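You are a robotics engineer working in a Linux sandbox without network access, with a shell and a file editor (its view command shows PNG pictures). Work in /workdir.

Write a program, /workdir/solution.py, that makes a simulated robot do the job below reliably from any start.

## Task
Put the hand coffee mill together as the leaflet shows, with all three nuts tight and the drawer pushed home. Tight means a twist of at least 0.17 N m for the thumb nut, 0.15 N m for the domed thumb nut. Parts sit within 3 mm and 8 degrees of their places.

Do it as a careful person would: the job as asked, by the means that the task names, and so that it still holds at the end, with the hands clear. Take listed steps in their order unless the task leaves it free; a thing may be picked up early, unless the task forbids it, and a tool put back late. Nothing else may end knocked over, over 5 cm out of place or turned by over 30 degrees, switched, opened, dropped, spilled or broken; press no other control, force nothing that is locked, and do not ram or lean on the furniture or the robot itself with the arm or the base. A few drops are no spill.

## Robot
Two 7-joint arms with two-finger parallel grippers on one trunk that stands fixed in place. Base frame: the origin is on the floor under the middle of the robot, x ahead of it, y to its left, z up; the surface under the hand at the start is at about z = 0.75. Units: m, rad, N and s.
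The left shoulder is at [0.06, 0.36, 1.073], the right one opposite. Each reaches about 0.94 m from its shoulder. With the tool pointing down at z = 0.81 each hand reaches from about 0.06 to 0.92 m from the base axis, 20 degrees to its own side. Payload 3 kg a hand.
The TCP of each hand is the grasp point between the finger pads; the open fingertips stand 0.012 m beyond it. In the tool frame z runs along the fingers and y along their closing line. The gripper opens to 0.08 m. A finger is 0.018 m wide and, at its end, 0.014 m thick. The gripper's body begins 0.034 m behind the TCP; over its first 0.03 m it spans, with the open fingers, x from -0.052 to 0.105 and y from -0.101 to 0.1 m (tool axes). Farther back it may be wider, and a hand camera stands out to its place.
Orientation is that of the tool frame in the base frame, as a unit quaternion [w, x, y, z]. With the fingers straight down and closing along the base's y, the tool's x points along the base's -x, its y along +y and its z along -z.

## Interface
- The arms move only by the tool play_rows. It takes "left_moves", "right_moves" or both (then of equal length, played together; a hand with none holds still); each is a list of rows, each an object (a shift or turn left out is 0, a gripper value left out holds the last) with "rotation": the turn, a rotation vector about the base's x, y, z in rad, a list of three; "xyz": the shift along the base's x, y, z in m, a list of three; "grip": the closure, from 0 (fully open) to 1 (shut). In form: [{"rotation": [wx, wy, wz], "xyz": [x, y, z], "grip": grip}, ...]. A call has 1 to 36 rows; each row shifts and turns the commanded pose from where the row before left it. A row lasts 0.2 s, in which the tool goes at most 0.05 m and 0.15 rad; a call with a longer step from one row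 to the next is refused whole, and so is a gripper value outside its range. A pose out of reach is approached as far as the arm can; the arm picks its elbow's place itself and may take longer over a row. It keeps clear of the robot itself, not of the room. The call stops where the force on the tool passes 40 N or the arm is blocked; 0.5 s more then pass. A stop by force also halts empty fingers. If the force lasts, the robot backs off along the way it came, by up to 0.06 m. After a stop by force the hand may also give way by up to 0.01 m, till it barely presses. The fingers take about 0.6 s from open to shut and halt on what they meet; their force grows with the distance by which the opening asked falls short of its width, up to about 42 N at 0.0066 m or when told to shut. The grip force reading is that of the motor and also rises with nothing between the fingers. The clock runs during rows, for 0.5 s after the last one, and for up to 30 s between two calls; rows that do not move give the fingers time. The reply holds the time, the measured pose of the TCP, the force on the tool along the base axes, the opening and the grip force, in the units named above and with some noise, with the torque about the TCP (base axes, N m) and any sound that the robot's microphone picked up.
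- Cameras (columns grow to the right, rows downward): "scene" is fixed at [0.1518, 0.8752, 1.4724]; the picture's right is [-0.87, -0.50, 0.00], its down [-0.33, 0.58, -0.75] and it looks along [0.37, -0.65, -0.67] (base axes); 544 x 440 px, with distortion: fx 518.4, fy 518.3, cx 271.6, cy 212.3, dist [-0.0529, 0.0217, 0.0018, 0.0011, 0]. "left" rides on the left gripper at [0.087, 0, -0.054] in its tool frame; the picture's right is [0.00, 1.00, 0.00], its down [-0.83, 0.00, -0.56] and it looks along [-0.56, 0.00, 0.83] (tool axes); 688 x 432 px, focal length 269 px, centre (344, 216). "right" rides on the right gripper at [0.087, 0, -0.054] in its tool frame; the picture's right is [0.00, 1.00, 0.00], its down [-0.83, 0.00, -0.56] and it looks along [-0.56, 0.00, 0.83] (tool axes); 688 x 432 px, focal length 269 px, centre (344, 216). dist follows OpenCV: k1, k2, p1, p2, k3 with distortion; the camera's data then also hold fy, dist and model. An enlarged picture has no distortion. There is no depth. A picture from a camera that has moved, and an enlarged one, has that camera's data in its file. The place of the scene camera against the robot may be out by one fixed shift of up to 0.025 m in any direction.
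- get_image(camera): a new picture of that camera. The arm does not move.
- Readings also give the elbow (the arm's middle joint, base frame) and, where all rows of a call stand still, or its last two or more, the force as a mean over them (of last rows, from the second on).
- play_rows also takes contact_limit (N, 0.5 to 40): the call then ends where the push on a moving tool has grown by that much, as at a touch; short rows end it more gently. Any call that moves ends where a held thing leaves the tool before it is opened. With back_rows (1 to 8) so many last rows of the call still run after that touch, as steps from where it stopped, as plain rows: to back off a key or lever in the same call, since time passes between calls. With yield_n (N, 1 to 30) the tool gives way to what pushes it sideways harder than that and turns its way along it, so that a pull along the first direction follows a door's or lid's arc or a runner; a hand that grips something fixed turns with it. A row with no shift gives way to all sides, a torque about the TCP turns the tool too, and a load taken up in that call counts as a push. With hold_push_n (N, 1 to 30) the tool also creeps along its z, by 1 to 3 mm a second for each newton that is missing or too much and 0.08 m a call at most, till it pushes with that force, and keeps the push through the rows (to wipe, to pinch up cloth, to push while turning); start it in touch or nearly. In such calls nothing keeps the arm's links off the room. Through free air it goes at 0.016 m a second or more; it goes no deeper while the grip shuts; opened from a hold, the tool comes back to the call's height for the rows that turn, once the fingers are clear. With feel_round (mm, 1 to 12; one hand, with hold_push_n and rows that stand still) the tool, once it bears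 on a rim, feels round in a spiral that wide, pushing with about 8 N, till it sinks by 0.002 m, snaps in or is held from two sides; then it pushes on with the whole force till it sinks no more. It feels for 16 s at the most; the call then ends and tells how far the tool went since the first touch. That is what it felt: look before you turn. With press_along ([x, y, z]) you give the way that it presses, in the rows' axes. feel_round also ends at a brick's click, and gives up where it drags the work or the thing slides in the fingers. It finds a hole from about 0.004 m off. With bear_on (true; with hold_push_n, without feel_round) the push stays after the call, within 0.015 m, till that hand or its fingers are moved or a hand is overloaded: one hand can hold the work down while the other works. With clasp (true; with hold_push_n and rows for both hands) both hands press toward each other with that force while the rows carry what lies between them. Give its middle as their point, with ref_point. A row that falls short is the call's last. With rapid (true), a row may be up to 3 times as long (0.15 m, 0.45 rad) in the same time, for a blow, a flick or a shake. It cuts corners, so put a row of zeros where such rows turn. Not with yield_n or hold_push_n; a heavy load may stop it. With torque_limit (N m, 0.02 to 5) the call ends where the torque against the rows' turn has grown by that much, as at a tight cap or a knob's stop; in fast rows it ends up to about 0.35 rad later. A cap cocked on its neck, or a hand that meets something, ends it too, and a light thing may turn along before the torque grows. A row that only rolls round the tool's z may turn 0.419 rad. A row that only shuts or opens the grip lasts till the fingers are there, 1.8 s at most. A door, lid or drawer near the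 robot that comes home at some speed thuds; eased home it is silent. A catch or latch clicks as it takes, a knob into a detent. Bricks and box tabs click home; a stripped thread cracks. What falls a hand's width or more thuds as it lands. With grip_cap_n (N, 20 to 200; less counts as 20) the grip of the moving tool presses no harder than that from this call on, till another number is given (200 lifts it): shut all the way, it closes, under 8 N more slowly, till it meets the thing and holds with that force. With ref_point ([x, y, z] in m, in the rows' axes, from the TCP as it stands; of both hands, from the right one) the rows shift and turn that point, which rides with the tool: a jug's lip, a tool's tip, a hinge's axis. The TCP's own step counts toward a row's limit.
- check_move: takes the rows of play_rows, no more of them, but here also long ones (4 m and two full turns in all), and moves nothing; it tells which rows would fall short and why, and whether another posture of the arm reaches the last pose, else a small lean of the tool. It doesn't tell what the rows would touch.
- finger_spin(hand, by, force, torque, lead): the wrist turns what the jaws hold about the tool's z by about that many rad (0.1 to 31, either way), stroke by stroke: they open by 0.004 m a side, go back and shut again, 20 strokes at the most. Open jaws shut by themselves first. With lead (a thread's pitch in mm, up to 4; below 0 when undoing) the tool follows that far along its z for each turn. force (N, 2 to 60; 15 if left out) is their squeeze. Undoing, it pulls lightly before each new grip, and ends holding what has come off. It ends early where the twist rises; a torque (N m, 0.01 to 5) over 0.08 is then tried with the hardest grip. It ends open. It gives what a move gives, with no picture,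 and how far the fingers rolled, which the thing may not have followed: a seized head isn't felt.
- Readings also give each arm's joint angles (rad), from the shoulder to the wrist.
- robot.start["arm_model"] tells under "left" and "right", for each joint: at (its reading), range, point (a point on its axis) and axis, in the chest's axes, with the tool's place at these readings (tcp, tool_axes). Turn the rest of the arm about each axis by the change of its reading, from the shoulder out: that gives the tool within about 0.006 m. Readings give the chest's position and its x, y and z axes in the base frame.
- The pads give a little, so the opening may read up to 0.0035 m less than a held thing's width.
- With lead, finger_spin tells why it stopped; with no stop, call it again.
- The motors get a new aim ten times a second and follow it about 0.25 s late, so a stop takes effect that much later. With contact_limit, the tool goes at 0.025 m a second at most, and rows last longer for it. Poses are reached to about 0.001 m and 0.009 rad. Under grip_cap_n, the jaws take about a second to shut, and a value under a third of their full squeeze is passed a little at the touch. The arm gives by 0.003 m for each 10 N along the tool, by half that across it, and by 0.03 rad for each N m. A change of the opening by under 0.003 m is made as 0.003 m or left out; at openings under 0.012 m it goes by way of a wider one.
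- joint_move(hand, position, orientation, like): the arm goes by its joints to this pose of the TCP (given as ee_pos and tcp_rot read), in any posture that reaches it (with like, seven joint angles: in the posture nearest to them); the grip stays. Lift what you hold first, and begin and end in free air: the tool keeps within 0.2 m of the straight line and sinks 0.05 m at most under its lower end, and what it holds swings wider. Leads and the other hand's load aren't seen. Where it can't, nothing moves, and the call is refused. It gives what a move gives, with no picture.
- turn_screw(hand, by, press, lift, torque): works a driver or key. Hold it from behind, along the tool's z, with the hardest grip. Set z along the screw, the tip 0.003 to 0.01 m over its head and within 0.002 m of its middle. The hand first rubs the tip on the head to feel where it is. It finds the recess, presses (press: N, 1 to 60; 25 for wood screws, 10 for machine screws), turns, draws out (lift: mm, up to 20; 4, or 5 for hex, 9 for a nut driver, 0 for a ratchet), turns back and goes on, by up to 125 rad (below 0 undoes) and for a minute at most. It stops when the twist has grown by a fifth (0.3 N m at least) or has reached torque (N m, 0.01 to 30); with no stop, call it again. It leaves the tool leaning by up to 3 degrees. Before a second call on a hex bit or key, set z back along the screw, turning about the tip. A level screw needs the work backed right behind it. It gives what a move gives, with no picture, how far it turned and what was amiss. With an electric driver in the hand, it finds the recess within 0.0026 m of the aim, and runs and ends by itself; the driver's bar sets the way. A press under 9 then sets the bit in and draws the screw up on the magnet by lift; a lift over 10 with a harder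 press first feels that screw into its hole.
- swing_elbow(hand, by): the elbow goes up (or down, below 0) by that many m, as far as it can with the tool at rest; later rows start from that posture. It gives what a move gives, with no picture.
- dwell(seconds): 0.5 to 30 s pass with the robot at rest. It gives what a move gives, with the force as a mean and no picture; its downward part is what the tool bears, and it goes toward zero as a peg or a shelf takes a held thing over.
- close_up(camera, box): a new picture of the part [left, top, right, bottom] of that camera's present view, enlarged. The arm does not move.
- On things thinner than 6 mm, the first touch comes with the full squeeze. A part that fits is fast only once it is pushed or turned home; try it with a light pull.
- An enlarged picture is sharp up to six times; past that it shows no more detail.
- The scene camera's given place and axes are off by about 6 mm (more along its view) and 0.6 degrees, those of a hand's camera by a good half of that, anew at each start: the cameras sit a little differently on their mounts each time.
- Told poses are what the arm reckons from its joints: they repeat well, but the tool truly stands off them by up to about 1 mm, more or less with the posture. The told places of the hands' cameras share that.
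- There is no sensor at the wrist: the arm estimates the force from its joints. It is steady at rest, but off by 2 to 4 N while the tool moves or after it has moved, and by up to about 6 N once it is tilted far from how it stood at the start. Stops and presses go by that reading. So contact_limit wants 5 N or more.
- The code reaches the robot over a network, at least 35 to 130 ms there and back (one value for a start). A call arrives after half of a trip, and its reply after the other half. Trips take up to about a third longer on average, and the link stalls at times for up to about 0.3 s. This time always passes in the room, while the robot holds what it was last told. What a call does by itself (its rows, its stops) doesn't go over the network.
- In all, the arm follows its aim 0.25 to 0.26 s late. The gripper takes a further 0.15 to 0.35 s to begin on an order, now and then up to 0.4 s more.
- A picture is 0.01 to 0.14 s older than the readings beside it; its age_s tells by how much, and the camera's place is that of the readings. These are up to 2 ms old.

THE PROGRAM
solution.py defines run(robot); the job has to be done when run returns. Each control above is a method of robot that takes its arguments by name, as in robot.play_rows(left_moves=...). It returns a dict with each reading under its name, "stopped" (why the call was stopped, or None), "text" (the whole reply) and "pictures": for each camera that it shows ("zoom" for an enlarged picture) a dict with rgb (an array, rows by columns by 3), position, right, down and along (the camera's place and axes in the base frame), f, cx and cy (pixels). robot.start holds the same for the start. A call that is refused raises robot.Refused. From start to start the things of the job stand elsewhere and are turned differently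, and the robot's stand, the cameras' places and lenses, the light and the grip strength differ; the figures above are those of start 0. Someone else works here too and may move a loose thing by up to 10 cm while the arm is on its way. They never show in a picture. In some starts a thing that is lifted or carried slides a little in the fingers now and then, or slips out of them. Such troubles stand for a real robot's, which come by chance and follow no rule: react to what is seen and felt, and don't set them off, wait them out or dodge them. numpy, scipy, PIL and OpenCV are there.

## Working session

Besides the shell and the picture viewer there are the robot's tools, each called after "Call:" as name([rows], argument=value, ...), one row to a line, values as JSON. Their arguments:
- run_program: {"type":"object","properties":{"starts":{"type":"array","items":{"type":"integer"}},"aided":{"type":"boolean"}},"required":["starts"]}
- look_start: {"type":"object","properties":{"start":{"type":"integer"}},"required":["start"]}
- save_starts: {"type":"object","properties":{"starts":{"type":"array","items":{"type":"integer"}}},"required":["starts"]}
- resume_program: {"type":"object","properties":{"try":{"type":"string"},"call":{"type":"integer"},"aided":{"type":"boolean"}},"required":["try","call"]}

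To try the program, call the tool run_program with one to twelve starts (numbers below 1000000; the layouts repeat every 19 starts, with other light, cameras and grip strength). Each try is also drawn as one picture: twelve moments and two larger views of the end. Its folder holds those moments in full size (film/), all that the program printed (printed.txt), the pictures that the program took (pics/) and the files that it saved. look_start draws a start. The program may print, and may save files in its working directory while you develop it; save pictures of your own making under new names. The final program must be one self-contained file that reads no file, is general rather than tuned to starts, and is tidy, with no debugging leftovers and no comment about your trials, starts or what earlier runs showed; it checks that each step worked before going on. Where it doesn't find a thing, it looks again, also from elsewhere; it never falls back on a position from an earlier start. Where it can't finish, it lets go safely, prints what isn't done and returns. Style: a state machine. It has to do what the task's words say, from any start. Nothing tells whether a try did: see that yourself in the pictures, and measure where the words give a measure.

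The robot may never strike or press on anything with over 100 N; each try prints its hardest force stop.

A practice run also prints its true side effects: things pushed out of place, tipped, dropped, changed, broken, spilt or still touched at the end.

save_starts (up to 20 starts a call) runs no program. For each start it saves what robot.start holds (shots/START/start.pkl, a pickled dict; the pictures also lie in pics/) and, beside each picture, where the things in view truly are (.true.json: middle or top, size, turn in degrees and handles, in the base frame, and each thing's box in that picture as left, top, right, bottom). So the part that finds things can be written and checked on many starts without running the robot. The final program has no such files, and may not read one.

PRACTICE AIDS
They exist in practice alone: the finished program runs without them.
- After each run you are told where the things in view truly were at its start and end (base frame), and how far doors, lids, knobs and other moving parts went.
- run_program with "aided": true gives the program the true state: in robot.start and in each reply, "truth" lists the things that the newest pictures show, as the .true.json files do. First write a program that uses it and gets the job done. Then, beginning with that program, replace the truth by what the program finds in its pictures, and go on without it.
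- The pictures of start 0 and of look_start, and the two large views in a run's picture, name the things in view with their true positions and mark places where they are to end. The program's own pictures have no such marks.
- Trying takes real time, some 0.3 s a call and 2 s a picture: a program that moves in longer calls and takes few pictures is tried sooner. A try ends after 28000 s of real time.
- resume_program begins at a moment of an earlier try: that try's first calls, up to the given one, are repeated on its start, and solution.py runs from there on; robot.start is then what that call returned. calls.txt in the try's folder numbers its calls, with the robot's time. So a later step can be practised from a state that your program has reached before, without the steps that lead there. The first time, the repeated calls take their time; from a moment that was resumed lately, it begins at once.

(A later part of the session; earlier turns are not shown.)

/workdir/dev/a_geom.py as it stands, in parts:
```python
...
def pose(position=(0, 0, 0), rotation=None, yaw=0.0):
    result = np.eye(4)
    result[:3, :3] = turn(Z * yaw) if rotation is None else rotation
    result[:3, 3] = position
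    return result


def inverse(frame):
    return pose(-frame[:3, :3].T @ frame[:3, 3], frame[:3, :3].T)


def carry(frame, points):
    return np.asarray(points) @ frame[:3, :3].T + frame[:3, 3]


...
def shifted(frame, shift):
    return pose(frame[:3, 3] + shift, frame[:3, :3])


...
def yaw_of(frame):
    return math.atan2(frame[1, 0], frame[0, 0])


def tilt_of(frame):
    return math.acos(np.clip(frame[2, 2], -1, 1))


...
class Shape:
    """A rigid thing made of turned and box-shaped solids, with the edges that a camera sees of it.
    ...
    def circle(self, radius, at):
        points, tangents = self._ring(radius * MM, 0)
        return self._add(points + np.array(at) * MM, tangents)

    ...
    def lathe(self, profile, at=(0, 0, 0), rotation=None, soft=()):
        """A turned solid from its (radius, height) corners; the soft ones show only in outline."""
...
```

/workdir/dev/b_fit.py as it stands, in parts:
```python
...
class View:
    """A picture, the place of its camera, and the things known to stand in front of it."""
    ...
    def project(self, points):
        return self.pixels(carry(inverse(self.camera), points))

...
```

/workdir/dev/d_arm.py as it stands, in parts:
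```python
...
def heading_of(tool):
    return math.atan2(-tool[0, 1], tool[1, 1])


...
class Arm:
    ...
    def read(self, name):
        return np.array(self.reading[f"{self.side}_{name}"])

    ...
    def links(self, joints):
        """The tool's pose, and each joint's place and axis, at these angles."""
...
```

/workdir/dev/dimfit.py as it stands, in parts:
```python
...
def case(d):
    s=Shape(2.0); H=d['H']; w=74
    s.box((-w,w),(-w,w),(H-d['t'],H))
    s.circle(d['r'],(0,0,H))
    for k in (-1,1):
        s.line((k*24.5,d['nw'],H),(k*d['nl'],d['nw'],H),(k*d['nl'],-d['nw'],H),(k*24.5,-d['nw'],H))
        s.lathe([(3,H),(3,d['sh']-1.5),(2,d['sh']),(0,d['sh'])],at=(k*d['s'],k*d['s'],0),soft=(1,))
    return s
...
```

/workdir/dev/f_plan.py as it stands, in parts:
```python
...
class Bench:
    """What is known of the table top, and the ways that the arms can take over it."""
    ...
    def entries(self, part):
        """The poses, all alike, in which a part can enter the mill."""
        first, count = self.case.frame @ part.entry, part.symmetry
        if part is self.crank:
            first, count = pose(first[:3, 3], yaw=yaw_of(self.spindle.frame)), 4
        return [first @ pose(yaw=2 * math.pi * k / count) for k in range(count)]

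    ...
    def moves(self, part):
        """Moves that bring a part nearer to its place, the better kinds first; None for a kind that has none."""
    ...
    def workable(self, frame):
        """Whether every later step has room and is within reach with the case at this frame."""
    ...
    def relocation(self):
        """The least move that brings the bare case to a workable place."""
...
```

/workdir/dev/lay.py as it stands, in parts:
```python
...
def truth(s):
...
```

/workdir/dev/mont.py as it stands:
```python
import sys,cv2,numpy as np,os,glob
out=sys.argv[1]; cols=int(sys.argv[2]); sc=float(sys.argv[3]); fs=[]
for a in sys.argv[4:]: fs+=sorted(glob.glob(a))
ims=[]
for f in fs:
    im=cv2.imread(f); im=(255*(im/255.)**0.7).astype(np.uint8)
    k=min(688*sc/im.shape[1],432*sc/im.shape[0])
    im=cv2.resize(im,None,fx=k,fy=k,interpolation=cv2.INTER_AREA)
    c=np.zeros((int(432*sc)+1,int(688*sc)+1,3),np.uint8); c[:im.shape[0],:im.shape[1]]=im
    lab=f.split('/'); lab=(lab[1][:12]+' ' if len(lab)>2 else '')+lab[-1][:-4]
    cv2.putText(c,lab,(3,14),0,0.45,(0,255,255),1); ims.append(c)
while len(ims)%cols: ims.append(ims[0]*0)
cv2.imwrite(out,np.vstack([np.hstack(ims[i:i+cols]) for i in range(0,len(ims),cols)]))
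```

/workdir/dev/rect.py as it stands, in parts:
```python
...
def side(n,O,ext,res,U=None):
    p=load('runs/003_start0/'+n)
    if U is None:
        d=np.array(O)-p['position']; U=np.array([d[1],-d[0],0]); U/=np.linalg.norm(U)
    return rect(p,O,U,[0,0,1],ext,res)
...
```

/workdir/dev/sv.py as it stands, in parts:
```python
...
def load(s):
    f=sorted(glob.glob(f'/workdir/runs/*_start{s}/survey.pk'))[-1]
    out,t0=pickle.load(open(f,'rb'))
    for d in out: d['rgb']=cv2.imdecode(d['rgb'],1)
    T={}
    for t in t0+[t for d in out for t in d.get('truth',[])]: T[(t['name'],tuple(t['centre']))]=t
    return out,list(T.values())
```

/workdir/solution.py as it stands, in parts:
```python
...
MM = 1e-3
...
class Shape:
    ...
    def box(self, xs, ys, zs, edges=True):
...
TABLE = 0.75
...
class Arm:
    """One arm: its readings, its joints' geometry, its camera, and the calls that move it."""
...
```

```bash
cd /workdir && cat dev/x1.py dev/x2.py dev/x3.py dev/x5.py dev/z_debug.py dev/sv.py dev/lay.py dev/t2.py dev/t4.py; ls runs shots
```

```text
SH=dict(case=case_shape(),spindle=spindle_shape(),ring=ring_shape(),hopper=hopper_shape(),nut0=nut_shape(),nut1=nut_shape(),collar=collar_shape(),crank=crank_shape(),dome=dome_shape(),drawer=drawer_shape())
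NM={'mill case':'case','burr spindle':'spindle','ring burr':'ring','hopper':'hopper','thumb nut':'nut','thrust collar':'collar','crank':'crank','domed thumb nut':'dome','grounds drawer':'drawer'}
FLAT=[.004,.004,.001,.002,.002,.05]
class X1:
    def __init__(s,robot):
        s.a=Arm(robot,'left'); s.b=Arm(robot,'right'); s.P={}; s.held=None
        for t in robot.start['truth']:
            n=NM.get(t['name'])
            if n=='nut': n='nut1' if 'nut0' in s.P else 'nut0'
            if n: s.P[n]=pose(t['centre'][:2]+[TABLE],yaw=math.radians(t['yaw']))@pose({'crank':(-.0438,0,0),'drawer':(0,-.0447,0)}.get(n,(0,0,0)))
    def look(s,pts,a=None):
        v=(a or s.a).look(pts)
        v.screens+=[(SH[n],T) for n,T in s.P.items() if not(s.held and n==s.held[0])]
        if s.held: v.screens.append((SH[s.held[0]],v.tool@s.held[1]))
        return v
    def box(s,n,T,m=0.006):
        c=carry(T,SH[n].cloud); return np.vstack([c+m*d for d in (X,-X,Y,-Y)])
    def travel(s,T,z=0.98,opening=None,a=None):
        a=a or s.a; t0=a.tool; q=a.solve(T); assert q is not None,'no ik'
        sw=a.winding(T,q)-a.winding(t0,a.joints)
        A=shifted(t0,Z*max(0,z-t0[2,3])); B=shifted(T,Z*max(0,z-T[2,3]))
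        st=a.follow(a.between(t0,A)+a.between(A,B,sw)+a.between(B,T,stride=.03),opening)
        print('  travel err',((a.tool[:3,3]-T[:3,3])/MM).round(2),turn_between(T,a.tool).round(4),'dq',(a.joints-q).round(2),st)
    def calib(s):
        a=s.a; C=s.P['case']; vs=[]; b=a.bearing(C[:3,3])
        for h,l in((0,0),(1.3,0),(-1.3,0),(-2.6,0),(0,-.4)):
            T=stance(C[:3,3]+Z*.21,b+h,l)
            if l: T=shifted(T,-turn(Z*b)@X*.12)
            s.travel(T,0.9); vs.append(a.look(carry(C,[(x,y,.087) for x in(-.085,.085) for y in(-.085,.085)])))
        def place(x):
            M=nudged(np.eye(4),x[6:12]); return [(v,SH['case'],inverse(v.told@M)@nudged(C,x[:6])) for v in vs]
        x,m=adjust(place,np.zeros(12),[.01,.01,.003,.002,.002,.03,.004,.004,.004,.006,.006,.006],0.012)
        a.mount=nudged(np.eye(4),x[6:12]); s.P['case']=nudged(C,x[:6]); print('calib',x.round(5),m,fmt(s.P['case']))
    def cloud(s,skip): return np.vstack([carry(T,SH[n].cloud) for n,T in s.P.items() if n not in skip])
    def pick(s,n,grasps,width,ok=lambda g:True):
        a=s.a; cl=s.cloud([n]); best=None; op=min(SPAN,width+.016)
        for g in grasps:
            T=s.P[n]@g; q=a.solve(T)
            if q is None or not ok(g): continue
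            c=min(a.clearance(shifted(T,Z*k),q,op,cl) for k in(0,.02,.05))
            sc=min(c,.02)*100-.1*abs(wrap(heading_of(T)))
            if best is None or sc>best[0]: best=(sc,g,c)
        g=best[1]; print('pick',n,'clear',best[2],'heading',heading_of(s.P[n]@g),'tilt',math.pi-tilt_of(g)); assert best[2]>0.002
        s.travel(shifted(s.P[n]@g,Z*(.05 if n!='spindle' else .06)),opening=op)
        v=s.look(s.box(n,s.P[n])); P,m=locate(SH[n],[v],s.P[n],FLAT,.004); show('pre_'+n,[v],[(SH[n],P)])
        print('  seen',fmt(P),m,'truth',fmt(s.P[n])); 
        if n in('nut0','nut1','collar','dome','spindle'): g=inverse(P)@pose(P[:3,3],s.P[n][:3,:3])@g
        s.P[n]=P
        T=shifted(P@g,a.tool[:3,3]-v.tool[:3,3])
        a.go(shifted(T,Z*.015)); a.settle(T); state(a,'down')
        a.grip(0); state(a,'shut')
        s.held=(n,inverse(g)); s.inhand('onTable')
        a.shift(Z*.03); s.inhand('lifted')
    def inhand(s,tag,v=None):
        n,H=s.held; a=s.a
        v=v or s.look(s.box(n,a.tool@H))
        P,m=locate(SH[n],[v],v.tool@H,[.003]*3+[.04]*3,.003); show('in_'+n,[v],[(SH[n],P)])
        H2=inverse(v.tool)@P; print('  inhand',tag,((H2[:3,3]-H[:3,3])/MM).round(2),np.degrees(turn_between(H,H2)).round(2),round(m,2)); s.held=(n,H2)
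    def recase(s):
        v=s.look(carry(s.P['case'],[(x,y,.087) for x in(-.08,.08) for y in(-.08,.08)]))
        P,m=locate(SH['case'],[v],s.P['case'],[.003,.003,.002,.003,.003,.02],.003); show('case',[v],[(SH['case'],P)])
        print('  case',fmt(P),round(m,2)); 
        D=P@inverse(s.P['case'])
        for n in s.on: s.P[n]=D@s.P[n]
        s.P['case']=P; return v
    def place(s,seats,lift,push=8,rel=.016):
        a=s.a; n,H=s.held; best=None; cl=s.cloud([n])
        for S in seats:
            T=s.P['case']@S@inverse(H); q=a.solve(T)
            if q is None or a.solve(shifted(T,Z*lift),q) is None: continue
            c=min(a.clearance(shifted(T,Z*k),q,a.opening+rel,cl) for k in(0,.02,.05))
            sc=min(c,.02)*100-.1*abs(q[6]+.6)
            if best is None or sc>best[0]: best=(sc,S,c)
        S=best[1]; print('place',n,'clear',best[2])
        s.travel(shifted(s.P['case']@S@inverse(H),Z*lift),z=1.0 if n!='spindle' else 1.03)
        s.inhand('over'); v=s.recase()
        T=shifted(s.P['case']@S@inverse(s.held[1]),a.tool[:3,3]-v.tool[:3,3])
        a.settle(shifted(T,Z*lift)); state(a,'aligned'); return S,T
    def down(s,T,push=8):
        a=s.a
        st=a.go(shifted(T,-Z*.003),stride=.004,contact_limit=push); state(a,'down'); print('  rest mm',((a.tool[:3,3]-T[:3,3])/MM).round(2))
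    def release(s,rel=.016,up=.06):
        a=s.a; n,H=s.held; s.inhand('seated'); s.P[n]=a.tool@s.held[1]; s.held=None; s.on.append(n)
        a.grip(a.opening+rel); state(a,'open'); a.shift(Z*up)
        s.recase(); s.check(n)
    def check(s,n):
        v=s.look(s.box(n,s.P[n])); P,m=locate(SH[n],[v],s.P[n],[.002]*3+[.03,.03,.2],.003); show('set_'+n,[v],[(SH[n],P)]); s.P[n]=P
        print('  placed',n,fmt(inverse(s.P['case'])@P),round(m,2))
def rounds(z,lean=0,n=24): return [stance(Z*(z*MM+tip_drop(lean)),k*2*math.pi/n,lean) for k in range(n)]
def seats(p,n,y0=0): return [pose(np.array(p)*MM,yaw=y0+k*2*math.pi/n) for k in range(n)]
def run(robot):
    x=X1(robot); a=x.a; x.on=[]
    x.travel(stance([.35,-.45,1.15],0),a=x.b)
    x.calib()
    x.pick('spindle',rounds(76),.01)
    S,T=x.place(seats((0,0,53.5),24),.04); x.down(T); x.release()
    x.pick('ring',rounds(21.5,.8),.047)
    S,T=x.place(seats((0,0,67),2),.11); x.down(T); x.release(up=.09); x.check('spindle')
    x.pick('hopper',rounds(42.5),.022)
    S,T=x.place(seats((0,0,87),2,math.pi/4),.09); x.down(T); x.release(rel=.012); x.check('spindle')
    x.pick('nut0',rounds(6.5),.025)
    S,T=x.place(seats((-STUD,-STUD,103),24),.012); x.down(T)
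    pickle.dump((x.P,x.held,x.on,a.mount),open('st.pk','wb'))
    x.inhand('on stud')

class Prox:
    def __init__(s,robot,start): s._r=robot; s.start=start; s.Refused=robot.Refused
    def __getattr__(s,k): return getattr(s._r,k)
def resume(robot,st,start):
    s0=pickle.load(open('/workdir/shots/%d/start.pkl'%start,'rb')); s0['truth']=[]
    x=X1(Prox(robot,s0)); x.P,x.held,x.on,x.a.mount=pickle.load(open(st,'rb'))
    x.a.reading=x.b.reading=robot.start
    return x
def tr(r,n):
    for t in r.get('truth',[]):
        if n in t['name']: print('      truth',t['name'],t['centre'],t['yaw'])
def run(robot):
    x=resume(robot,'/workdir/runs/005_start0/st.pk',0); a=x.a
    state(a,'start'); print(inverse(x.P['case'])@a.tool@x.held[1]); print('heading',heading_of(a.tool))
    a.go(shifted(a.tool,-Z*.012),stride=.002,contact_limit=6); state(a,'down'); print(fmt(inverse(x.P['case'])@a.tool@x.held[1]))
    x.inhand('down')
    r=a.call('finger_spin',hand='left',by=0.6,force=15,lead=1.0); print(r['text']); state(a,'spin'); print('heading',heading_of(a.tool))
    x.P['nut0']=a.tool@x.held[1]; x.held=None
    x.check('nut0')
    for k in range(3):
        r=a.call('finger_spin',hand='left',by=3.0,force=15,lead=1.0); print(r['text']); state(a,'spin'); print('heading',heading_of(a.tool))
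        x.check('nut0'); tr(a.call('get_image',camera='scene'),'thumb nut')
import time
def ty(r,*names): return [(t['name'],t['yaw'],t['centre']) for t in r['truth'] if t['name'] in names]
def save(x,n): pickle.dump((x.P,x.held,x.on,x.a.mount),open(n,'wb'))
def run(robot):
    x=X1(robot); x.on=[]
    a=x.a; x.travel(stance([.35,.55,1.15],0)); x.a=a=x.b
    for k in range(1):
        T=stance((.5,.1,1.0),1.0); q=a.solve(T); w=Rotation.from_matrix(T[:3,:3]).as_quat()
        r=a.call('joint_move',hand='right',position=T[:3,3].tolist(),orientation=[w[3],*w[:3]],like=q.tolist()); state(a,'jm'); print(q.round(2),a.limits)
    C=x.P['case']; vs=[]
    for h,l in((1.0,.3),(2.0,.3),(0,.3)):
        T=stance(C[:3,3]+Z*.2-Y*.1-X*.05,h,l); q0=a.joints; t0=a.tool
        rows=a.between(a.tool,T)
        a.follow(rows); vs.append(a.look(carry(C,[(x_,y,.087) for x_ in(-.085,.085) for y in(-.085,.085)])))
        q=q0.copy()
        for R in rows:
            for i in range(5):
                tool,piv,ax=a.links(q); J=np.vstack([np.cross(ax,tool[:3,3]-piv).T,ax.T]); q=q+np.linalg.pinv(J)@np.r_[R[:3,3]-tool[:3,3],turn_between(tool,R)]
        print('q0',q0.round(2),'pinv',q.round(2),'real',a.joints.round(2))
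    def place(p):
        M=nudged(np.eye(4),p[6:12]); return [(v,SH['case'],inverse(v.told@M)@nudged(C,p[:6])) for v in vs]
    p,m=adjust(place,np.zeros(12),[.002,.002,.001,.002,.002,.03,.004,.004,.004,.006,.006,.006],0.012)
    a.mount=nudged(np.eye(4),p[6:12]); x.P['case']=nudged(C,p[:6]); print('calib',p.round(5),m)
    x.P['bot']=pose((.628,-.165,.75)); SH['bot']=Shape(2).box((-27,27),(-27,27),(0,132))
    x.pick('drawer',[stance((s*.0376,.016,.022+tip_drop(-.3)),math.pi/2,-.3) for s in (1,-1)],.005)
    n,H=x.held; S=pose((0,-.064-.125,.0137))
    a.shift(Z*.03)
    rows=a.between(a.tool,shifted(x.P['case']@S@inverse(H),Z*.05))
    x.travel(shifted(x.P['case']@S@inverse(H),Z*.0),z=.86)
    x.inhand('front')
    op=opening_shape().box((-64,64),(-64,64),(12,75),edges=False).box((-74,74),(-74,74),(75.4,87),edges=False); C=x.P['case']
    v=x.look(carry(C,[(a_,b_,c_) for a_ in(-.08,.08) for b_ in(-.09,-.05) for c_ in (0,.09)]))
    def place(st): return [(v,sh,inverse(v.camera)@nudged(C,st)) for sh in (op,SH['case'])]
    st,m=adjust(place,np.zeros(6),[.003,.003,.002,.003,.003,.02],.003); C=nudged(C,st); print(fmt(C),m); show('front',[v],[(op,C),(SH['case'],C)])
    T=shifted(C@S@inverse(x.held[1]),a.tool[:3,3]-v.tool[:3,3]); a.settle(T); state(a,'front')
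    way=C[:3,1]
    for k in range(4):
        a.go(shifted(T,way*.022*(k+1)),stride=.005,contact_limit=8); state(a,'in')
    print(ty(a.call('get_image',camera='right'),'mill case','grounds drawer'))
    x.held=None
    a.grip(.02); a.shift(Z*.035-way*.01); D=C@S@pose((0,.088,-.0017))
    a.grip(0.0)
    T=D@stance((0,-.05,.018+tip_drop(-.3)-.006),math.pi/2,-.3)
    a.go(shifted(T,Z*.035)); a.go(T); save(x,'st.pk')
    for k in range(11):
        a.go(shifted(T,way*.006*(k+1)),stride=.003,contact_limit=20); state(a,'push'); print(ty(a.call('get_image',camera='right'),'mill case','grounds drawer'))
    a.shift(-way*.03); a.shift(Z*.05); x.look(carry(C,[(a_,b_,c_) for a_ in(-.08,.08) for b_ in(-.09,-.05) for c_ in (0,.09)]))

def run(robot):
    a=Arm(robot,'left'); b=Arm(robot,'right'); out=[]
    def jm(arm,T):
        q=arm.solve(T); w=Rotation.from_matrix(T[:3,:3]).as_quat()
        arm.call('joint_move',hand=arm.side,position=T[:3,3].tolist(),orientation=[w[3],*w[:3]],like=q.tolist())
    def station(p,h,lean):
        T=stance((0,0,0),h,lean); return shifted(T,np.array(p)-(T@CAMERA)[:3,3])
    jm(b,stance([.35,-.45,1.15],0))
    for p,h,t in (((.5,.47,1.2),0,.46),((.5,.03,1.2),0,.46),((.62,.03,1.2),-math.pi-.3,.85),((.62,.47,1.2),-math.pi+.1,.85)):
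        T=station(p,h,t); jm(a,T)
        for d in (0*X,.07*X,.07*Y):
            a.go(shifted(T,d),stride=.04)
            r=robot.get_image(camera='left'); out.append(r['pictures']['left']); out[-1]['truth']=r['truth']
    for d in out: d['rgb']=cv2.imencode('.png',d['rgb'])[1]
    pickle.dump((out,robot.start['truth']),open('survey.pk','wb'))


# ---- development only
import pickle
_N=[0]
def _draw(placed,tag):
    ims={}
    for view,shape,rel in placed:
        if id(view) not in ims: ims[id(view)]=(255*(view.rgb[:,:,::-1]/255.)**0.7).astype(np.uint8).copy()
        im=ims[id(view)]; t=Trace(view,shape,rel,0.6*MM)
        if len(t.points):
            m=t.likeness(np.zeros(len(t.points)),0.2*MM)[0].max(1)
            for (u,v),k in zip(t.pixels,m): cv2.circle(im,(int(u*16),int(v*16)),12,(0,255,0) if k>0.4 else (0,0,255),-1,cv2.LINE_AA,4)
    for k,im in enumerate(ims.values()): cv2.imwrite('d%03d_%s%d.jpg'%(_N[0],tag,k),im,[1,88])
    _N[0]+=1
def show(tag,views,things): _draw([(v,s,inverse(v.camera)@T) for v in views for s,T in things],tag)
def fmt(T): return '[%.2f %.2f %.2f] yaw %.1f tilt %.2f'%(*(T[:3,3]/MM),math.degrees(yaw_of(T)),math.degrees(tilt_of(T)))
def state(arm,tag=''):
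    r=arm.reading; s=arm.side
    print('  ',tag,'t',r['t'],'p',r[s+'_ee_pos'],'F',r[s+'_ft_force'],'M',r[s+'_wrist_torque'],'open',r[s+'_opening'],r[s+'_finger_force'],'q',np.round(r[s+'_joint angles'],2).tolist(),'|',r['stopped'],{k:v for k,v in r.items() if not k.startswith(('left_','right_','chest','left joints','right joints')) and k not in('t','text','stopped','truth','pictures','arm_model')})
import pickle,glob,cv2,numpy as np
def load(s):
    f=sorted(glob.glob(f'/workdir/runs/*_start{s}/survey.pk'))[-1]
    out,t0=pickle.load(open(f,'rb'))
    for d in out: d['rgb']=cv2.imdecode(d['rgb'],1)
    T={}
    for t in t0+[t for d in out for t in d.get('truth',[])]: T[(t['name'],tuple(t['centre']))]=t
    return out,list(T.values())
import json,glob,cv2,numpy as np,sys,math
sys.path.insert(0,'/workdir/dev')
def truth(s):
    T={}
    for f in sorted(glob.glob(f'/workdir/shots/{s}/pics/*.true.json')):
        d=json.load(open(f)); d=d if isinstance(d,list) else d.get('things',d)
        for t in d: T[(t['name'],tuple(t['centre']))]=t
    try:
        import sv
        for k in (s+19,):
            for t in sv.load(k)[1]: T[(t['name'],tuple(t['centre']))]=t
    except Exception as e: pass
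    return list(T.values())
if __name__=='__main__':
    ims=[]
    for s in range(19):
        im=np.full((330,400,3),255,np.uint8); k=320
        P=lambda x,y:(int((0.8-y)*k),int((1.1-x)*k))
        for t in truth(s):
            c=t['centre']; a=math.radians(t['yaw']); w,d=t['size'][:2]
            pts=np.array([P(c[0]+math.cos(a)*u*w/2-math.sin(a)*v*d/2,c[1]+math.sin(a)*u*w/2+math.cos(a)*v*d/2) for u,v in((1,1),(1,-1),(-1,-1),(-1,1))])
            cv2.polylines(im,[pts],True,(0,0,0),1)
            n=t['name']; lab={'mill case':'C','burr spindle':'S','ring burr':'R','hopper':'H','thumb nut':'n','thrust collar':'c','crank':'K','domed thumb nut':'d','grounds drawer':'D'}.get(n,n[:3])
            cv2.putText(im,lab,P(c[0],c[1]),0,.45,(200,0,0),1)
            if n=='mill case': cv2.line(im,tuple(pts[1]),tuple(pts[2]),(0,0,255),3)
        cv2.putText(im,str(s),(3,18),0,.6,(0,0,255),2); cv2.rectangle(im,(0,0),(399,329),(128,128,128),1)
        for y in (.36,-.36): cv2.circle(im,P(.06,y),int(.8*k),(0,180,0),1)
        ims.append(im)
    ims.append(ims[0]*0)
    cv2.imwrite('/workdir/m1.png',np.vstack([np.hstack(ims[i:i+5]) for i in range(0,20,5)]))
import sys,time; sys.path.insert(0,'/workdir/dev'); import sv
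for f in 'a_geom b_fit c_parts d_arm e_find z_debug'.split(): exec(open(f'/workdir/dev/{f}.py').read())
SH=dict(case=(case_shape(),2),spindle=(spindle_shape(),72),ring=(ring_shape(),2),hopper=(hopper_shape(),2),nut=(nut_shape(),72),collar=(collar_shape(),72),crank=(crank_shape(),1),dome=(dome_shape(),72),drawer=(drawer_shape(),1))
NM={'mill case':'case','burr spindle':'spindle','ring burr':'ring','hopper':'hopper','thumb nut':'nut','thrust collar':'collar','crank':'crank','domed thumb nut':'dome','grounds drawer':'drawer'}
def tp(t): n=NM[t['name']]; return pose(t['centre'][:2]+[TABLE],yaw=math.radians(t['yaw']))@pose({'crank':(-.0438,0,0),'drawer':(0,-.0447,0)}.get(n,(0,0,0)))
def mk(d):
    v=View(d); v.tool=v.told@inverse(CAMERA); h=hand_shape(.08); v.screens=[(h,v.tool)]
    return v
if __name__=='__main__':
    for n,(s,k) in SH.items(): print(n,np.round(stable_ups(s,k),2).tolist())
    R={n:Rest(s,Z,k) for n,(s,k) in SH.items()}
    area=np.array([[.25,-.2],[.95,.8]])
    for st in map(int,sys.argv[1:]):
        P,T=sv.load(st); V=[mk(P[i]) for i in(4,9,14)]; t0=time.time(); line=f'{st}:'
        for n in SH:
            C=[scan(v,R[n],TABLE,area,8) for v in V]
            for t in T:
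                if NM.get(t['name'])!=n: continue
                line+=f' | {n[:4]}'
                for c in C:
                    r=[i for i,(s,F) in enumerate(c) if np.linalg.norm((F-tp(t))[:3,3])<.012]
                    line+=' %d:%.2f'%(r[0],c[r[0]][0]) if r else ' -'
        print(line,'%.1fs'%(time.time()-t0),flush=True)
import sys; A=sys.argv[1:]; __name__='x'
exec(open('/workdir/dev/t2.py').read())
def plot(pts,T=()):
    im=np.full((480,700,3),40,np.uint8); k=500
    pts=pts[np.argsort(pts[:,2])]; u=((.9-pts[:,1])*k).astype(int); v=((1.12-pts[:,0])*k).astype(int); ok=(u>=0)&(u<700)&(v>=0)&(v<480)
    h=pts[:,2]-TABLE; col=cv2.applyColorMap(np.clip(h/.2*255,0,255).astype(np.uint8)[:,None],cv2.COLORMAP_JET)[:,0]; col[h<.008]=110
    im[v[ok],u[ok]]=col[ok]
    for t in T:
        c=t['centre']; a=math.radians(t['yaw']); w,d=t['size'][:2]
        q=np.array([((.9-(c[1]+math.sin(a)*x*w/2+math.cos(a)*y*d/2))*k,(1.12-(c[0]+math.cos(a)*x*w/2-math.sin(a)*y*d/2))*k) for x,y in((1,1),(1,-1),(-1,-1),(-1,1))]).astype(int)
        cv2.polylines(im,[q],True,(255,255,255),1)
    return im
ims=[]
for st in map(int,A):
    P,T=sv.load(st); t0=time.time()
    pts=np.vstack([relief([mk(d) for d in P[i:i+3]]) for i in(0,3,6,9)]); print(len(pts),time.time()-t0)
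    for t in T:
        if t['name'] in NM:
            c=carry(tp(t),SH[NM[t['name']]][0].cloud); d=cKDTree(c[:,:2]).query(pts[:,:2])[0]; pts=pts[d>.02]
    pts=skyline(pts); print(len(pts)); pts=np.vstack([pts+(a,b,0) for a in(0,.002,.004) for b in (0,.002,.004)])
    ims.append(plot(pts,T))
cv2.imwrite('/workdir/m1.png',np.vstack([np.hstack(ims[i:i+3]) for i in range(0,len(ims),3)]))
runs:
002_start0
003_start0
004_start0
005_start0
006_start0
007_start0
008_start0
009_start0
010_start0
011_start0
012_start0
013_start19
014_start19
015_start20
015_start21
015_start22
015_start23
016_start24
016_start25
016_start26
016_start27
016_start28
016_start29
016_start30
016_start31
017_start32
017_start33
017_start34
017_start35
017_start36
017_start37
017_start38

shots:
0
1
10
11
12
13
14
15
16
17
18
2
3
4
5
6
7
8
9
```

View /workdir/start0/pics/000_scene.png

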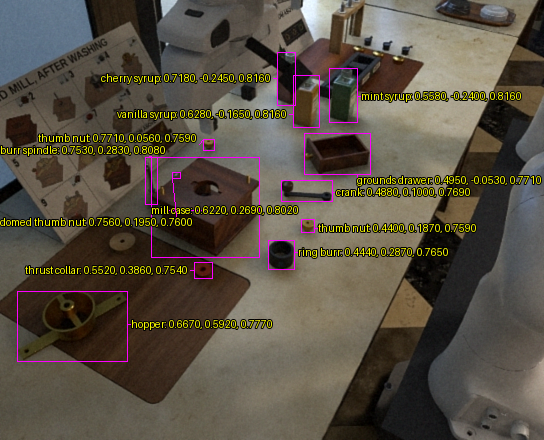

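```bash
cd /workdir && python3 - <<'E'
import sys; sys.path.insert(0,'dev')
import lay
for s in (0,4):
    for t in lay.truth(s): print({k:v for k,v in t.items() if k!='box'})
import pickle
s=pickle.load(open('shots/0/start.pkl','rb')); print(s.keys()); print(s['arm_model']['left'])
E
```

```text
{'name': 'mill case', 'centre': [0.622, 0.269, 0.802], 'size': [0.148, 0.148, 0.105], 'yaw': -2.0, 'tilt': 0, 'foot_top_z': [0.75, 0.855]}
{'name': 'burr spindle', 'centre': [0.753, 0.283, 0.808], 'size': [0.034, 0.034, 0.117], 'yaw': -66.0, 'tilt': 0, 'foot_top_z': [0.75, 0.867]}
{'name': 'ring burr', 'centre': [0.444, 0.287, 0.765], 'size': [0.065, 0.047, 0.031], 'yaw': -62.0, 'tilt': 0, 'foot_top_z': [0.75, 0.781]}
{'name': 'hopper', 'centre': [0.667, 0.592, 0.777], 'size': [0.186, 0.082, 0.054], 'yaw': 71.0, 'tilt': 0, 'foot_top_z': [0.75, 0.804]}
{'name': 'thrust collar', 'centre': [0.552, 0.386, 0.754], 'size': [0.032, 0.032, 0.008], 'yaw': -53.0, 'tilt': 0, 'foot_top_z': [0.75, 0.758]}
{'name': 'crank', 'centre': [0.488, 0.1, 0.769], 'size': [0.108, 0.026, 0.038], 'yaw': 25.0, 'tilt': 0, 'foot_top_z': [0.75, 0.788]}
{'name': 'grounds drawer', 'centre': [0.495, -0.053, 0.771], 'size': [0.09, 0.143, 0.042], 'yaw': 137.0, 'tilt': 0, 'foot_top_z': [0.75, 0.792]}
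{'name': 'thumb nut', 'centre': [0.44, 0.187, 0.759], 'size': [0.025, 0.025, 0.018], 'yaw': -108.0, 'tilt': 0, 'foot_top_z': [0.75, 0.768]}
{'name': 'thumb nut', 'centre': [0.771, 0.056, 0.759], 'size': [0.025, 0.025, 0.018], 'yaw': 58.0, 'tilt': 0, 'foot_top_z': [0.75, 0.768]}
{'name': 'domed thumb nut', 'centre': [0.756, 0.195, 0.76], 'size': [0.025, 0.025, 0.02], 'yaw': 28.0, 'tilt': 0, 'foot_top_z': [0.75, 0.769]}
{'name': 'vanilla syrup', 'centre': [0.628, -0.165, 0.816], 'size': [0.05, 0.05, 0.132], 'yaw': -84.0, 'tilt': 0, 'foot_top_z': [0.75, 0.882]}
{'name': 'mint syrup', 'centre': [0.558, -0.24, 0.816], 'size': [0.05, 0.05, 0.132], 'yaw': -87.0, 'tilt': 0, 'foot_top_z': [0.75, 0.882]}
{'name': 'cherry syrup', 'centre': [0.718, -0.245, 0.816], 'size': [0.05, 0.05, 0.132], 'yaw': -98.0, 'tilt': 0, 'foot_top_z': [0.75, 0.882]}
{'name': 'mill case', 'centre': [0.695, 0.293, 0.802], 'size': [0.148, 0.148, 0.105], 'yaw': 57.0, 'tilt': 0, 'foot_top_z': [0.75, 0.855]}
{'name': 'burr spindle', 'centre': [0.625, 0.599, 0.808], 'size': [0.034, 0.034, 0.117], 'yaw': 93.0, 'tilt': 0, 'foot_top_z': [0.75, 0.867]}
{'name': 'ring burr', 'centre': [0.5, 0.31, 0.765], 'size': [0.065, 0.047, 0.031], 'yaw': -161.0, 'tilt': 0, 'foot_top_z': [0.75, 0.781]}
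{'name': 'hopper', 'centre': [0.429, 0.484, 0.777], 'size': [0.186, 0.082, 0.054], 'yaw': 103.0, 'tilt': 0, 'foot_top_z': [0.75, 0.804]}
{'name': 'thrust collar', 'centre': [0.529, 0.22, 0.754], 'size': [0.032, 0.032, 0.008], 'yaw': -83.0, 'tilt': 0, 'foot_top_z': [0.75, 0.758]}
{'name': 'crank', 'centre': [0.621, 0.076, 0.769], 'size': [0.108, 0.026, 0.038], 'yaw': 99.0, 'tilt': 0, 'foot_top_z': [0.75, 0.788]}
{'name': 'grounds drawer', 'centre': [0.472, 0.026, 0.771], 'size': [0.09, 0.143, 0.042], 'yaw': 129.0, 'tilt': 0, 'foot_top_z': [0.75, 0.792]}
{'name': 'thumb nut', 'centre': [0.775, 0.089, 0.759], 'size': [0.025, 0.025, 0.018], 'yaw': -76.0, 'tilt': 0, 'foot_top_z': [0.75, 0.768]}
{'name': 'thumb nut', 'centre': [0.725, 0.098, 0.759], 'size': [0.025, 0.025, 0.018], 'yaw': 93.0, 'tilt': 0, 'foot_top_z': [0.75, 0.768]}
{'name': 'domed thumb nut', 'centre': [0.464, 0.207, 0.76], 'size': [0.025, 0.025, 0.02], 'yaw': -128.0, 'tilt': 0, 'foot_top_z': [0.75, 0.769]}
{'name': 'vanilla syrup', 'centre': [0.628, -0.165, 0.816], 'size': [0.05, 0.05, 0.132], 'yaw': -84.0, 'tilt': 0, 'foot_top_z': [0.75, 0.882]}
{'name': 'mint syrup', 'centre': [0.558, -0.24, 0.816], 'size': [0.05, 0.05, 0.132], 'yaw': -87.0, 'tilt': 0, 'foot_top_z': [0.75, 0.882]}
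{'name': 'cherry syrup', 'centre': [0.718, -0.245, 0.816], 'size': [0.05, 0.05, 0.132], 'yaw': -98.0, 'tilt': 0, 'foot_top_z': [0.75, 0.882]}
{'name': 'mill leaflet', 'centre': [0.919, 0.238, 0.883], 'size': [0.42, 0.193, 0.265], 'yaw': -89.0, 'tilt': 0, 'foot_top_z': [0.75, 1.015]}
dict_keys(['stopped', 'text', 't', 'left_ee_pos', 'left_tcp_rot', 'left_ft_force', 'left_wrist_torque', 'left_opening', 'left_finger_force', 'left_joint angles', 'left_elbow', 'right_ee_pos', 'right_tcp_rot', 'right_ft_force', 'right_wrist_torque', 'right_opening', 'right_finger_force', 'right_joint angles', 'right_elbow', 'chest position', 'chest axes', 'pictures', 'arm_model'])
{'at': [-0.09355, -0.44331, 0.01868, 2.38988, 0.00803, 1.1959, -0.08063], 'range': [[-2.86234, 2.86234], [-1.72788, 1.72788], [-2.86234, 2.86234], [0.10472, 3.03687], [-2.86234, 2.86234], [-0.57596, 3.12414], [-3.64774, 2.07694]], 'point': [[0.06, 0.36, 0.0], [0.06, 0.36, 0.0], [-0.0749, 0.3473, 0.2855], [-0.0006, 0.3528, 0.3208], [0.3857, 0.383, 0.2566], [0.3857, 0.383, 0.2566], [0.4733, 0.3901, 0.1495]], 'axis': [[0.0, 0.0, -1.0], [-0.0935, 0.9956, 0.0], [0.427, 0.0401, -0.9034], [-0.0767, 0.997, 0.008], [-0.9272, -0.0743, 0.3671], [-0.0797, 0.9968, 0.0005], [0.001, -0.0004, 1.0]], 'slides': [False, False, False, False, False, False, False], 'tcp': [0.4732, 0.3901, 0.0495], 'tool_axes': [[-1.0, 0.001, 0.001], [0.001, 1.0, 0.0004], [-0.001, 0.0004, -1.0]]}
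```

```bash
cd /workdir && cat > dev/off.py <<'E'
import sys,time,pickle; sys.path.insert(0,'/workdir/dev'); import sv,lay
for f in 'a_geom b_fit e_find c_parts d_arm f_plan'.split(): exec(compile(open(f'/workdir/dev/{f}.py').read(),f,'exec'))
NM={'mill case':'case','burr spindle':'spindle','ring burr':'ring','hopper':'hopper','thumb nut':'nut','thrust collar':'collar','crank':'crank','domed thumb nut':'dome','grounds drawer':'drawer'}
def tp(t): n=NM[t['name']]; return pose(t['centre'][:2]+[TABLE],yaw=math.radians(t['yaw']))@pose({'crank':(-.0438,0,0),'drawer':(0,-.0447,0)}.get(n,(0,0,0)))
def fmt(T): return '[%.1f %.1f %.1f] yaw %.1f tilt %.2f'%(*(T[:3,3]/MM),math.degrees(yaw_of(T)),math.degrees(tilt_of(T)))
class R0:
    def __init__(s,k): s.start=pickle.load(open(f'/workdir/shots/{k}/start.pkl','rb'))
def bench(k):
    r=R0(k); b=Bench(Arm(r,'left'),Arm(r,'right')); T=lay.truth(k); nuts=list(b.nuts); fx=[]
    for t in T:
        n=NM.get(t['name'])
        if n:
            p=nuts.pop(0) if n=='nut' else getattr(b,n); p.frame=tp(t); p.known=True
        elif 'syrup' in t['name']:
            fx.append(carry(pose(t['centre'][:2]+[TABLE],yaw=math.radians(t['yaw'])),Shape(2).box((-25,25),(-25,25),(0,105)).box((-10,10),(-10,10),(105,132)).cloud))
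            if 'vanilla' in t['name']: sh=np.array(t['centre'])-(.628,-.165,.816)
    for y0,y1,x0 in((.028,.448,.8225),(-.6,-.185,.82)):
        fx.append(np.array([(x0+s*.19,y,TABLE+s*.265) for s in np.arange(0,1,.02) for y in np.arange(y0,y1,.006)])+sh)
    fx.append(carry(pose(np.array((.72,.41,.75))+sh),Shape(2).lathe([(0,0),(22,0),(22,15),(0,15)]).cloud))
    b.fixed=np.vstack(fx); return b
def desc(m,fr):
    if m is None: return None
    t=fr@m.hold.grip; g=m.goal@m.hold.grip
    return '%s %s h%.1f>%.1f lean %.2f %s'%(m.hold.arm.side[0],m.hold.part.name[:6],heading_of(t),heading_of(g),math.atan2(t[2,0],-t[2,2]),'fit' if m.fitting else 'to '+fmt(m.goal))
E
cat > dev/t5.py <<'E'
exec(open('/workdir/dev/off.py').read())
for k in map(int,sys.argv[1:]):
    b=bench(k); t0=time.time(); w=b.workable(b.case.frame); print('== layout',k,'case',fmt(b.case.frame),'workable',w,'%.1fs'%(time.time()-t0),[p.name for p in b.parts if not p.known])
    if not w:
        t0=time.time(); m=b.relocation(); print('  reloc',desc(m,b.case.frame),'%.1fs'%(time.time()-t0))
        if m: b.case.frame=m.goal
    for p in b.parts[1:]:
        if not p.known: continue
        for rep in range(4):
            t0=time.time(); m=next((m for m in b.moves(p) if m),None)
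            odd=m is None or not m.fitting or m.hold.arm.side!='left' or time.time()-t0>3
            if odd or len(sys.argv)<4: print('  ',p.name,desc(m,m.hold.part.frame if m else None),'%.1fs'%(time.time()-t0),flush=True)
            if m is None: break
            m.hold.part.frame=m.goal
            if m.fitting: break
        p.frame=shifted(m.goal if m else b.entries(p)[0],-b.way(p)*p.rest_of_way*MM); p.mounted=True
E
OMP_NUM_THREADS=1 timeout 500 python3 dev/t5.py 0 4
```

```text
== layout 0 case [622.0 269.0 750.0] yaw -2.0 tilt 0.00 workable True 0.3s []
   spindle l spindl h-2.7>-1.6 lean 0.00 fit 0.2s
   ring burr l ring b h-1.9>-0.8 lean 0.80 fit 0.2s
   hopper l hopper h-0.3>-0.8 lean 0.00 fit 0.9s
   first thumb nut l first  h2.8>-1.6 lean 0.00 fit 0.2s
   second thumb nut l second h-0.0>-0.0 lean 0.00 fit 0.2s
   collar l collar h-1.4>-0.6 lean -0.30 fit 0.9s
   crank l crank h0.4>-0.0 lean 0.30 fit 0.1s
   domed nut None 2.0s
   drawer None 3.6s
== layout 4 case [695.0 293.0 750.0] yaw 57.0 tilt 0.00 workable False 0.0s []
  reloc l case h1.0>-0.1 lean 0.00 to [695.0 293.0 750.0] yaw -3.0 tilt 0.00 1.1s
   spindle l spindl h-2.6>-2.9 lean 0.00 fit 0.2s
   ring burr l ring b h0.9>0.9 lean 0.00 to [620.0 560.0 750.0] yaw -161.0 tilt 0.00 4.0s
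   ring burr l ring b h-0.5>2.3 lean 0.80 fit 0.2s
   hopper l hopper h-0.6>-1.6 lean 0.80 fit 0.9s
   first thumb nut l first  h-0.0>1.3 lean 0.00 fit 0.2s
   second thumb nut l second h0.6>-0.1 lean 0.00 fit 0.2s
   collar l collar h-0.4>1.0 lean 0.00 fit 0.2s
   crank l crank h1.7>1.3 lean 0.30 fit 0.1s
   domed nut l domed  h1.2>-2.9 lean 0.00 fit 0.2s
   drawer None 4.6s
```

```bash
cd /workdir && ls runs/005_start0 runs/005_start0/film runs/017_start32/film | head -80
```

```text
runs/005_start0:
calls.txt
d000_pre_spindle0.jpg
d001_in_spindle0.jpg
d002_in_spindle0.jpg
d003_in_spindle0.jpg
d004_case0.jpg
d005_in_spindle0.jpg
d006_case0.jpg
d007_set_spindle0.jpg
d008_pre_ring0.jpg
d009_in_ring0.jpg
d010_in_ring0.jpg
d011_in_ring0.jpg
d012_case0.jpg
d013_in_ring0.jpg
d014_case0.jpg
d015_set_ring0.jpg
d016_set_spindle0.jpg
d017_pre_hopper0.jpg
d018_in_hopper0.jpg
d019_in_hopper0.jpg
d020_in_hopper0.jpg
d021_case0.jpg
d022_in_hopper0.jpg
d023_case0.jpg
d024_set_hopper0.jpg
d025_set_spindle0.jpg
d026_pre_nut00.jpg
d027_in_nut00.jpg
d028_in_nut00.jpg
d029_in_nut00.jpg
d030_case0.jpg
d031_in_nut00.jpg
film
film.png
pics
printed.txt
solution.py
st.pk

runs/005_start0/film:
00_0s.png
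01_14s.png
02_23s.png
03_37s.png
04_53s.png
05_59s.png
06_72s.png
07_79s.png
08_89s.png
09_105s.png
10_111s.png
11_121s.png

runs/017_start32/film:
00_0s.png
01_0s.png
02_6s.png
03_6s.png
04_11s.png
05_11s.png
06_18s.png
07_18s.png
08_24s.png
09_24s.png
10_28s.png
11_28s.png
```

```bash
cd /workdir && python3 dev/mont.py m1.png 3 1.0 runs/005_start0/film/{03,05,06,08,09,11}_*.png; python3 -c "
import cv2; print(cv2.imread('/workdir/m1.png').shape)"
```

```text
(866, 2067, 3)
```

View /workdir/m1.png

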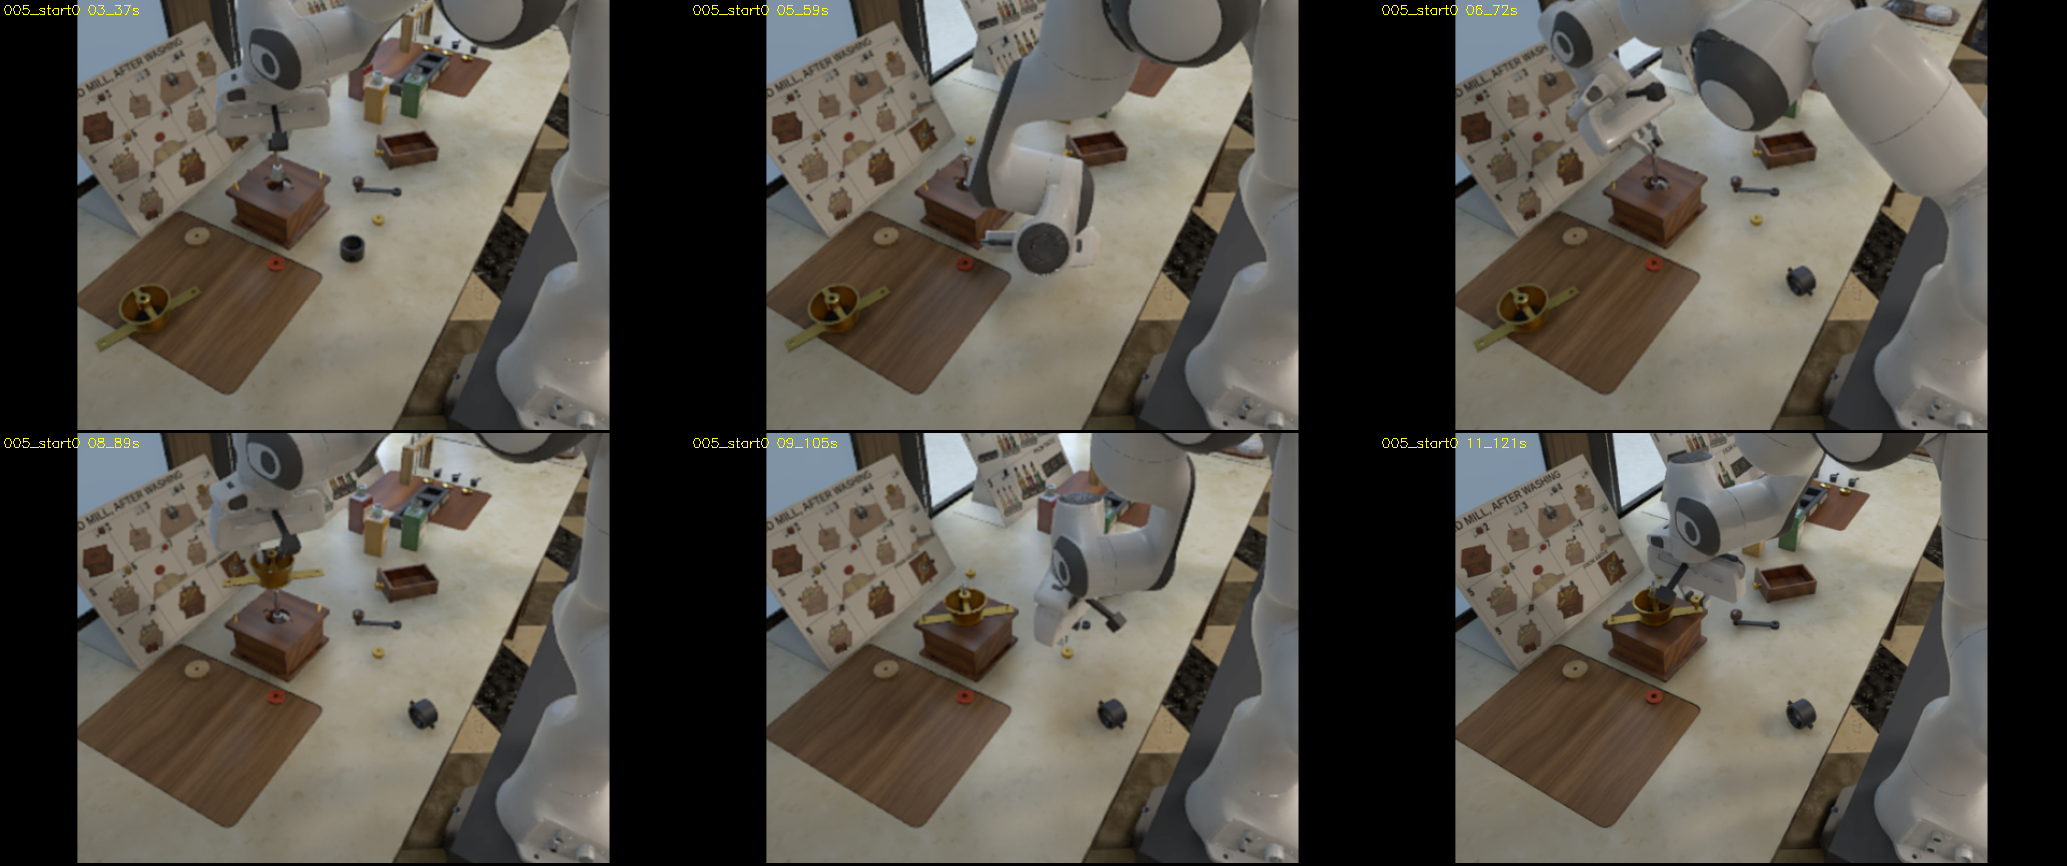

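```bash
cd /workdir && tail -4 runs/005_start0/printed.txt | cut -c1-400; cat start0/pics/000_scene.json; cat > /tmp/p.py <<'E'
exec(open('/workdir/dev/off.py').read())
import re,json
r=R0(0); a=Arm(r,'left')
L=[l for l in open('/workdir/runs/005_start0/printed.txt') if ' q [' in l][-1]
q=np.array(eval(re.search(r' q (\[.*?\])',L).group(1))); tool,piv,ax=a.links(q)
im=cv2.imread('/workdir/runs/005_start0/film/11_121s.png'); print(im.shape,q)
v=View(r.start['pictures']['scene']); k=2; im=cv2.resize(im,None,fx=k,fy=k)
def ball(p,rad,c):
    u=(v.project(p)+.5)*k; d=carry(inverse(v.camera),p)[2]; cv2.circle(im,(int(u[0]),int(u[1])),int(rad*v.f/d*k),c,1)
W=piv[4]
for s,c in((-1,(0,255,0)),(1,(0,0,255))):
    ball(W+s*.08*ax[5],.05,c); ball(W+s*.085*ax[5]+.12*ax[4],.035,c)
ball(W,.05,(255,0,0)); ball(W+.26*ax[4],.06,(255,0,0)); ball(piv[3],.065,(255,0,0))
ball(carry(tool,WRIST[0]),WRIST[2],(255,255,0)); ball(carry(tool,WRIST[1]),WRIST[2],(255,255,0))
cv2.imwrite('/workdir/m1.png',im)
E
python3 /tmp/p.py
```

```text
   aligned t 119.7 p [0.565, 0.2119, 0.8839] F [0.0, 0.2, 1.4] M [0.18, 0.05, 0.08] open 0.0235 42.0 q [-0.36, 0.29, 0.63, 2.3, -0.28, 0.62, -1.12] | None {}
   down t 121.1 p [0.5643, 0.2117, 0.8686] F [-0.7, 0.7, 2.0] M [0.02, 0.0, 0.0] open 0.0235 41.7 q [-0.34, 0.33, 0.61, 2.3, -0.31, 0.59, -1.11] | None {}
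  rest mm [-0.06  0.05 -3.04]
  inhand on stud [-0.   -0.02  0.  ] [ 0.04  0.03 -0.  ] 0.84
{"position": [0.1518, 0.8752, 1.4724], "right": [-0.8672, -0.498, 0.0], "down": [-0.3321, 0.5783, -0.7452], "along": [0.3711, -0.6462, -0.6668], "f": 518.4, "cx": 271.6, "cy": 212.3, "fy": 518.3, "dist": [-0.0529, 0.0217, 0.0018, 0.0011, 0], "model": "radial", "age_s": 0.119}(400, 640, 3) [-0.34  0.33  0.61  2.3  -0.31  0.59 -1.11]
```

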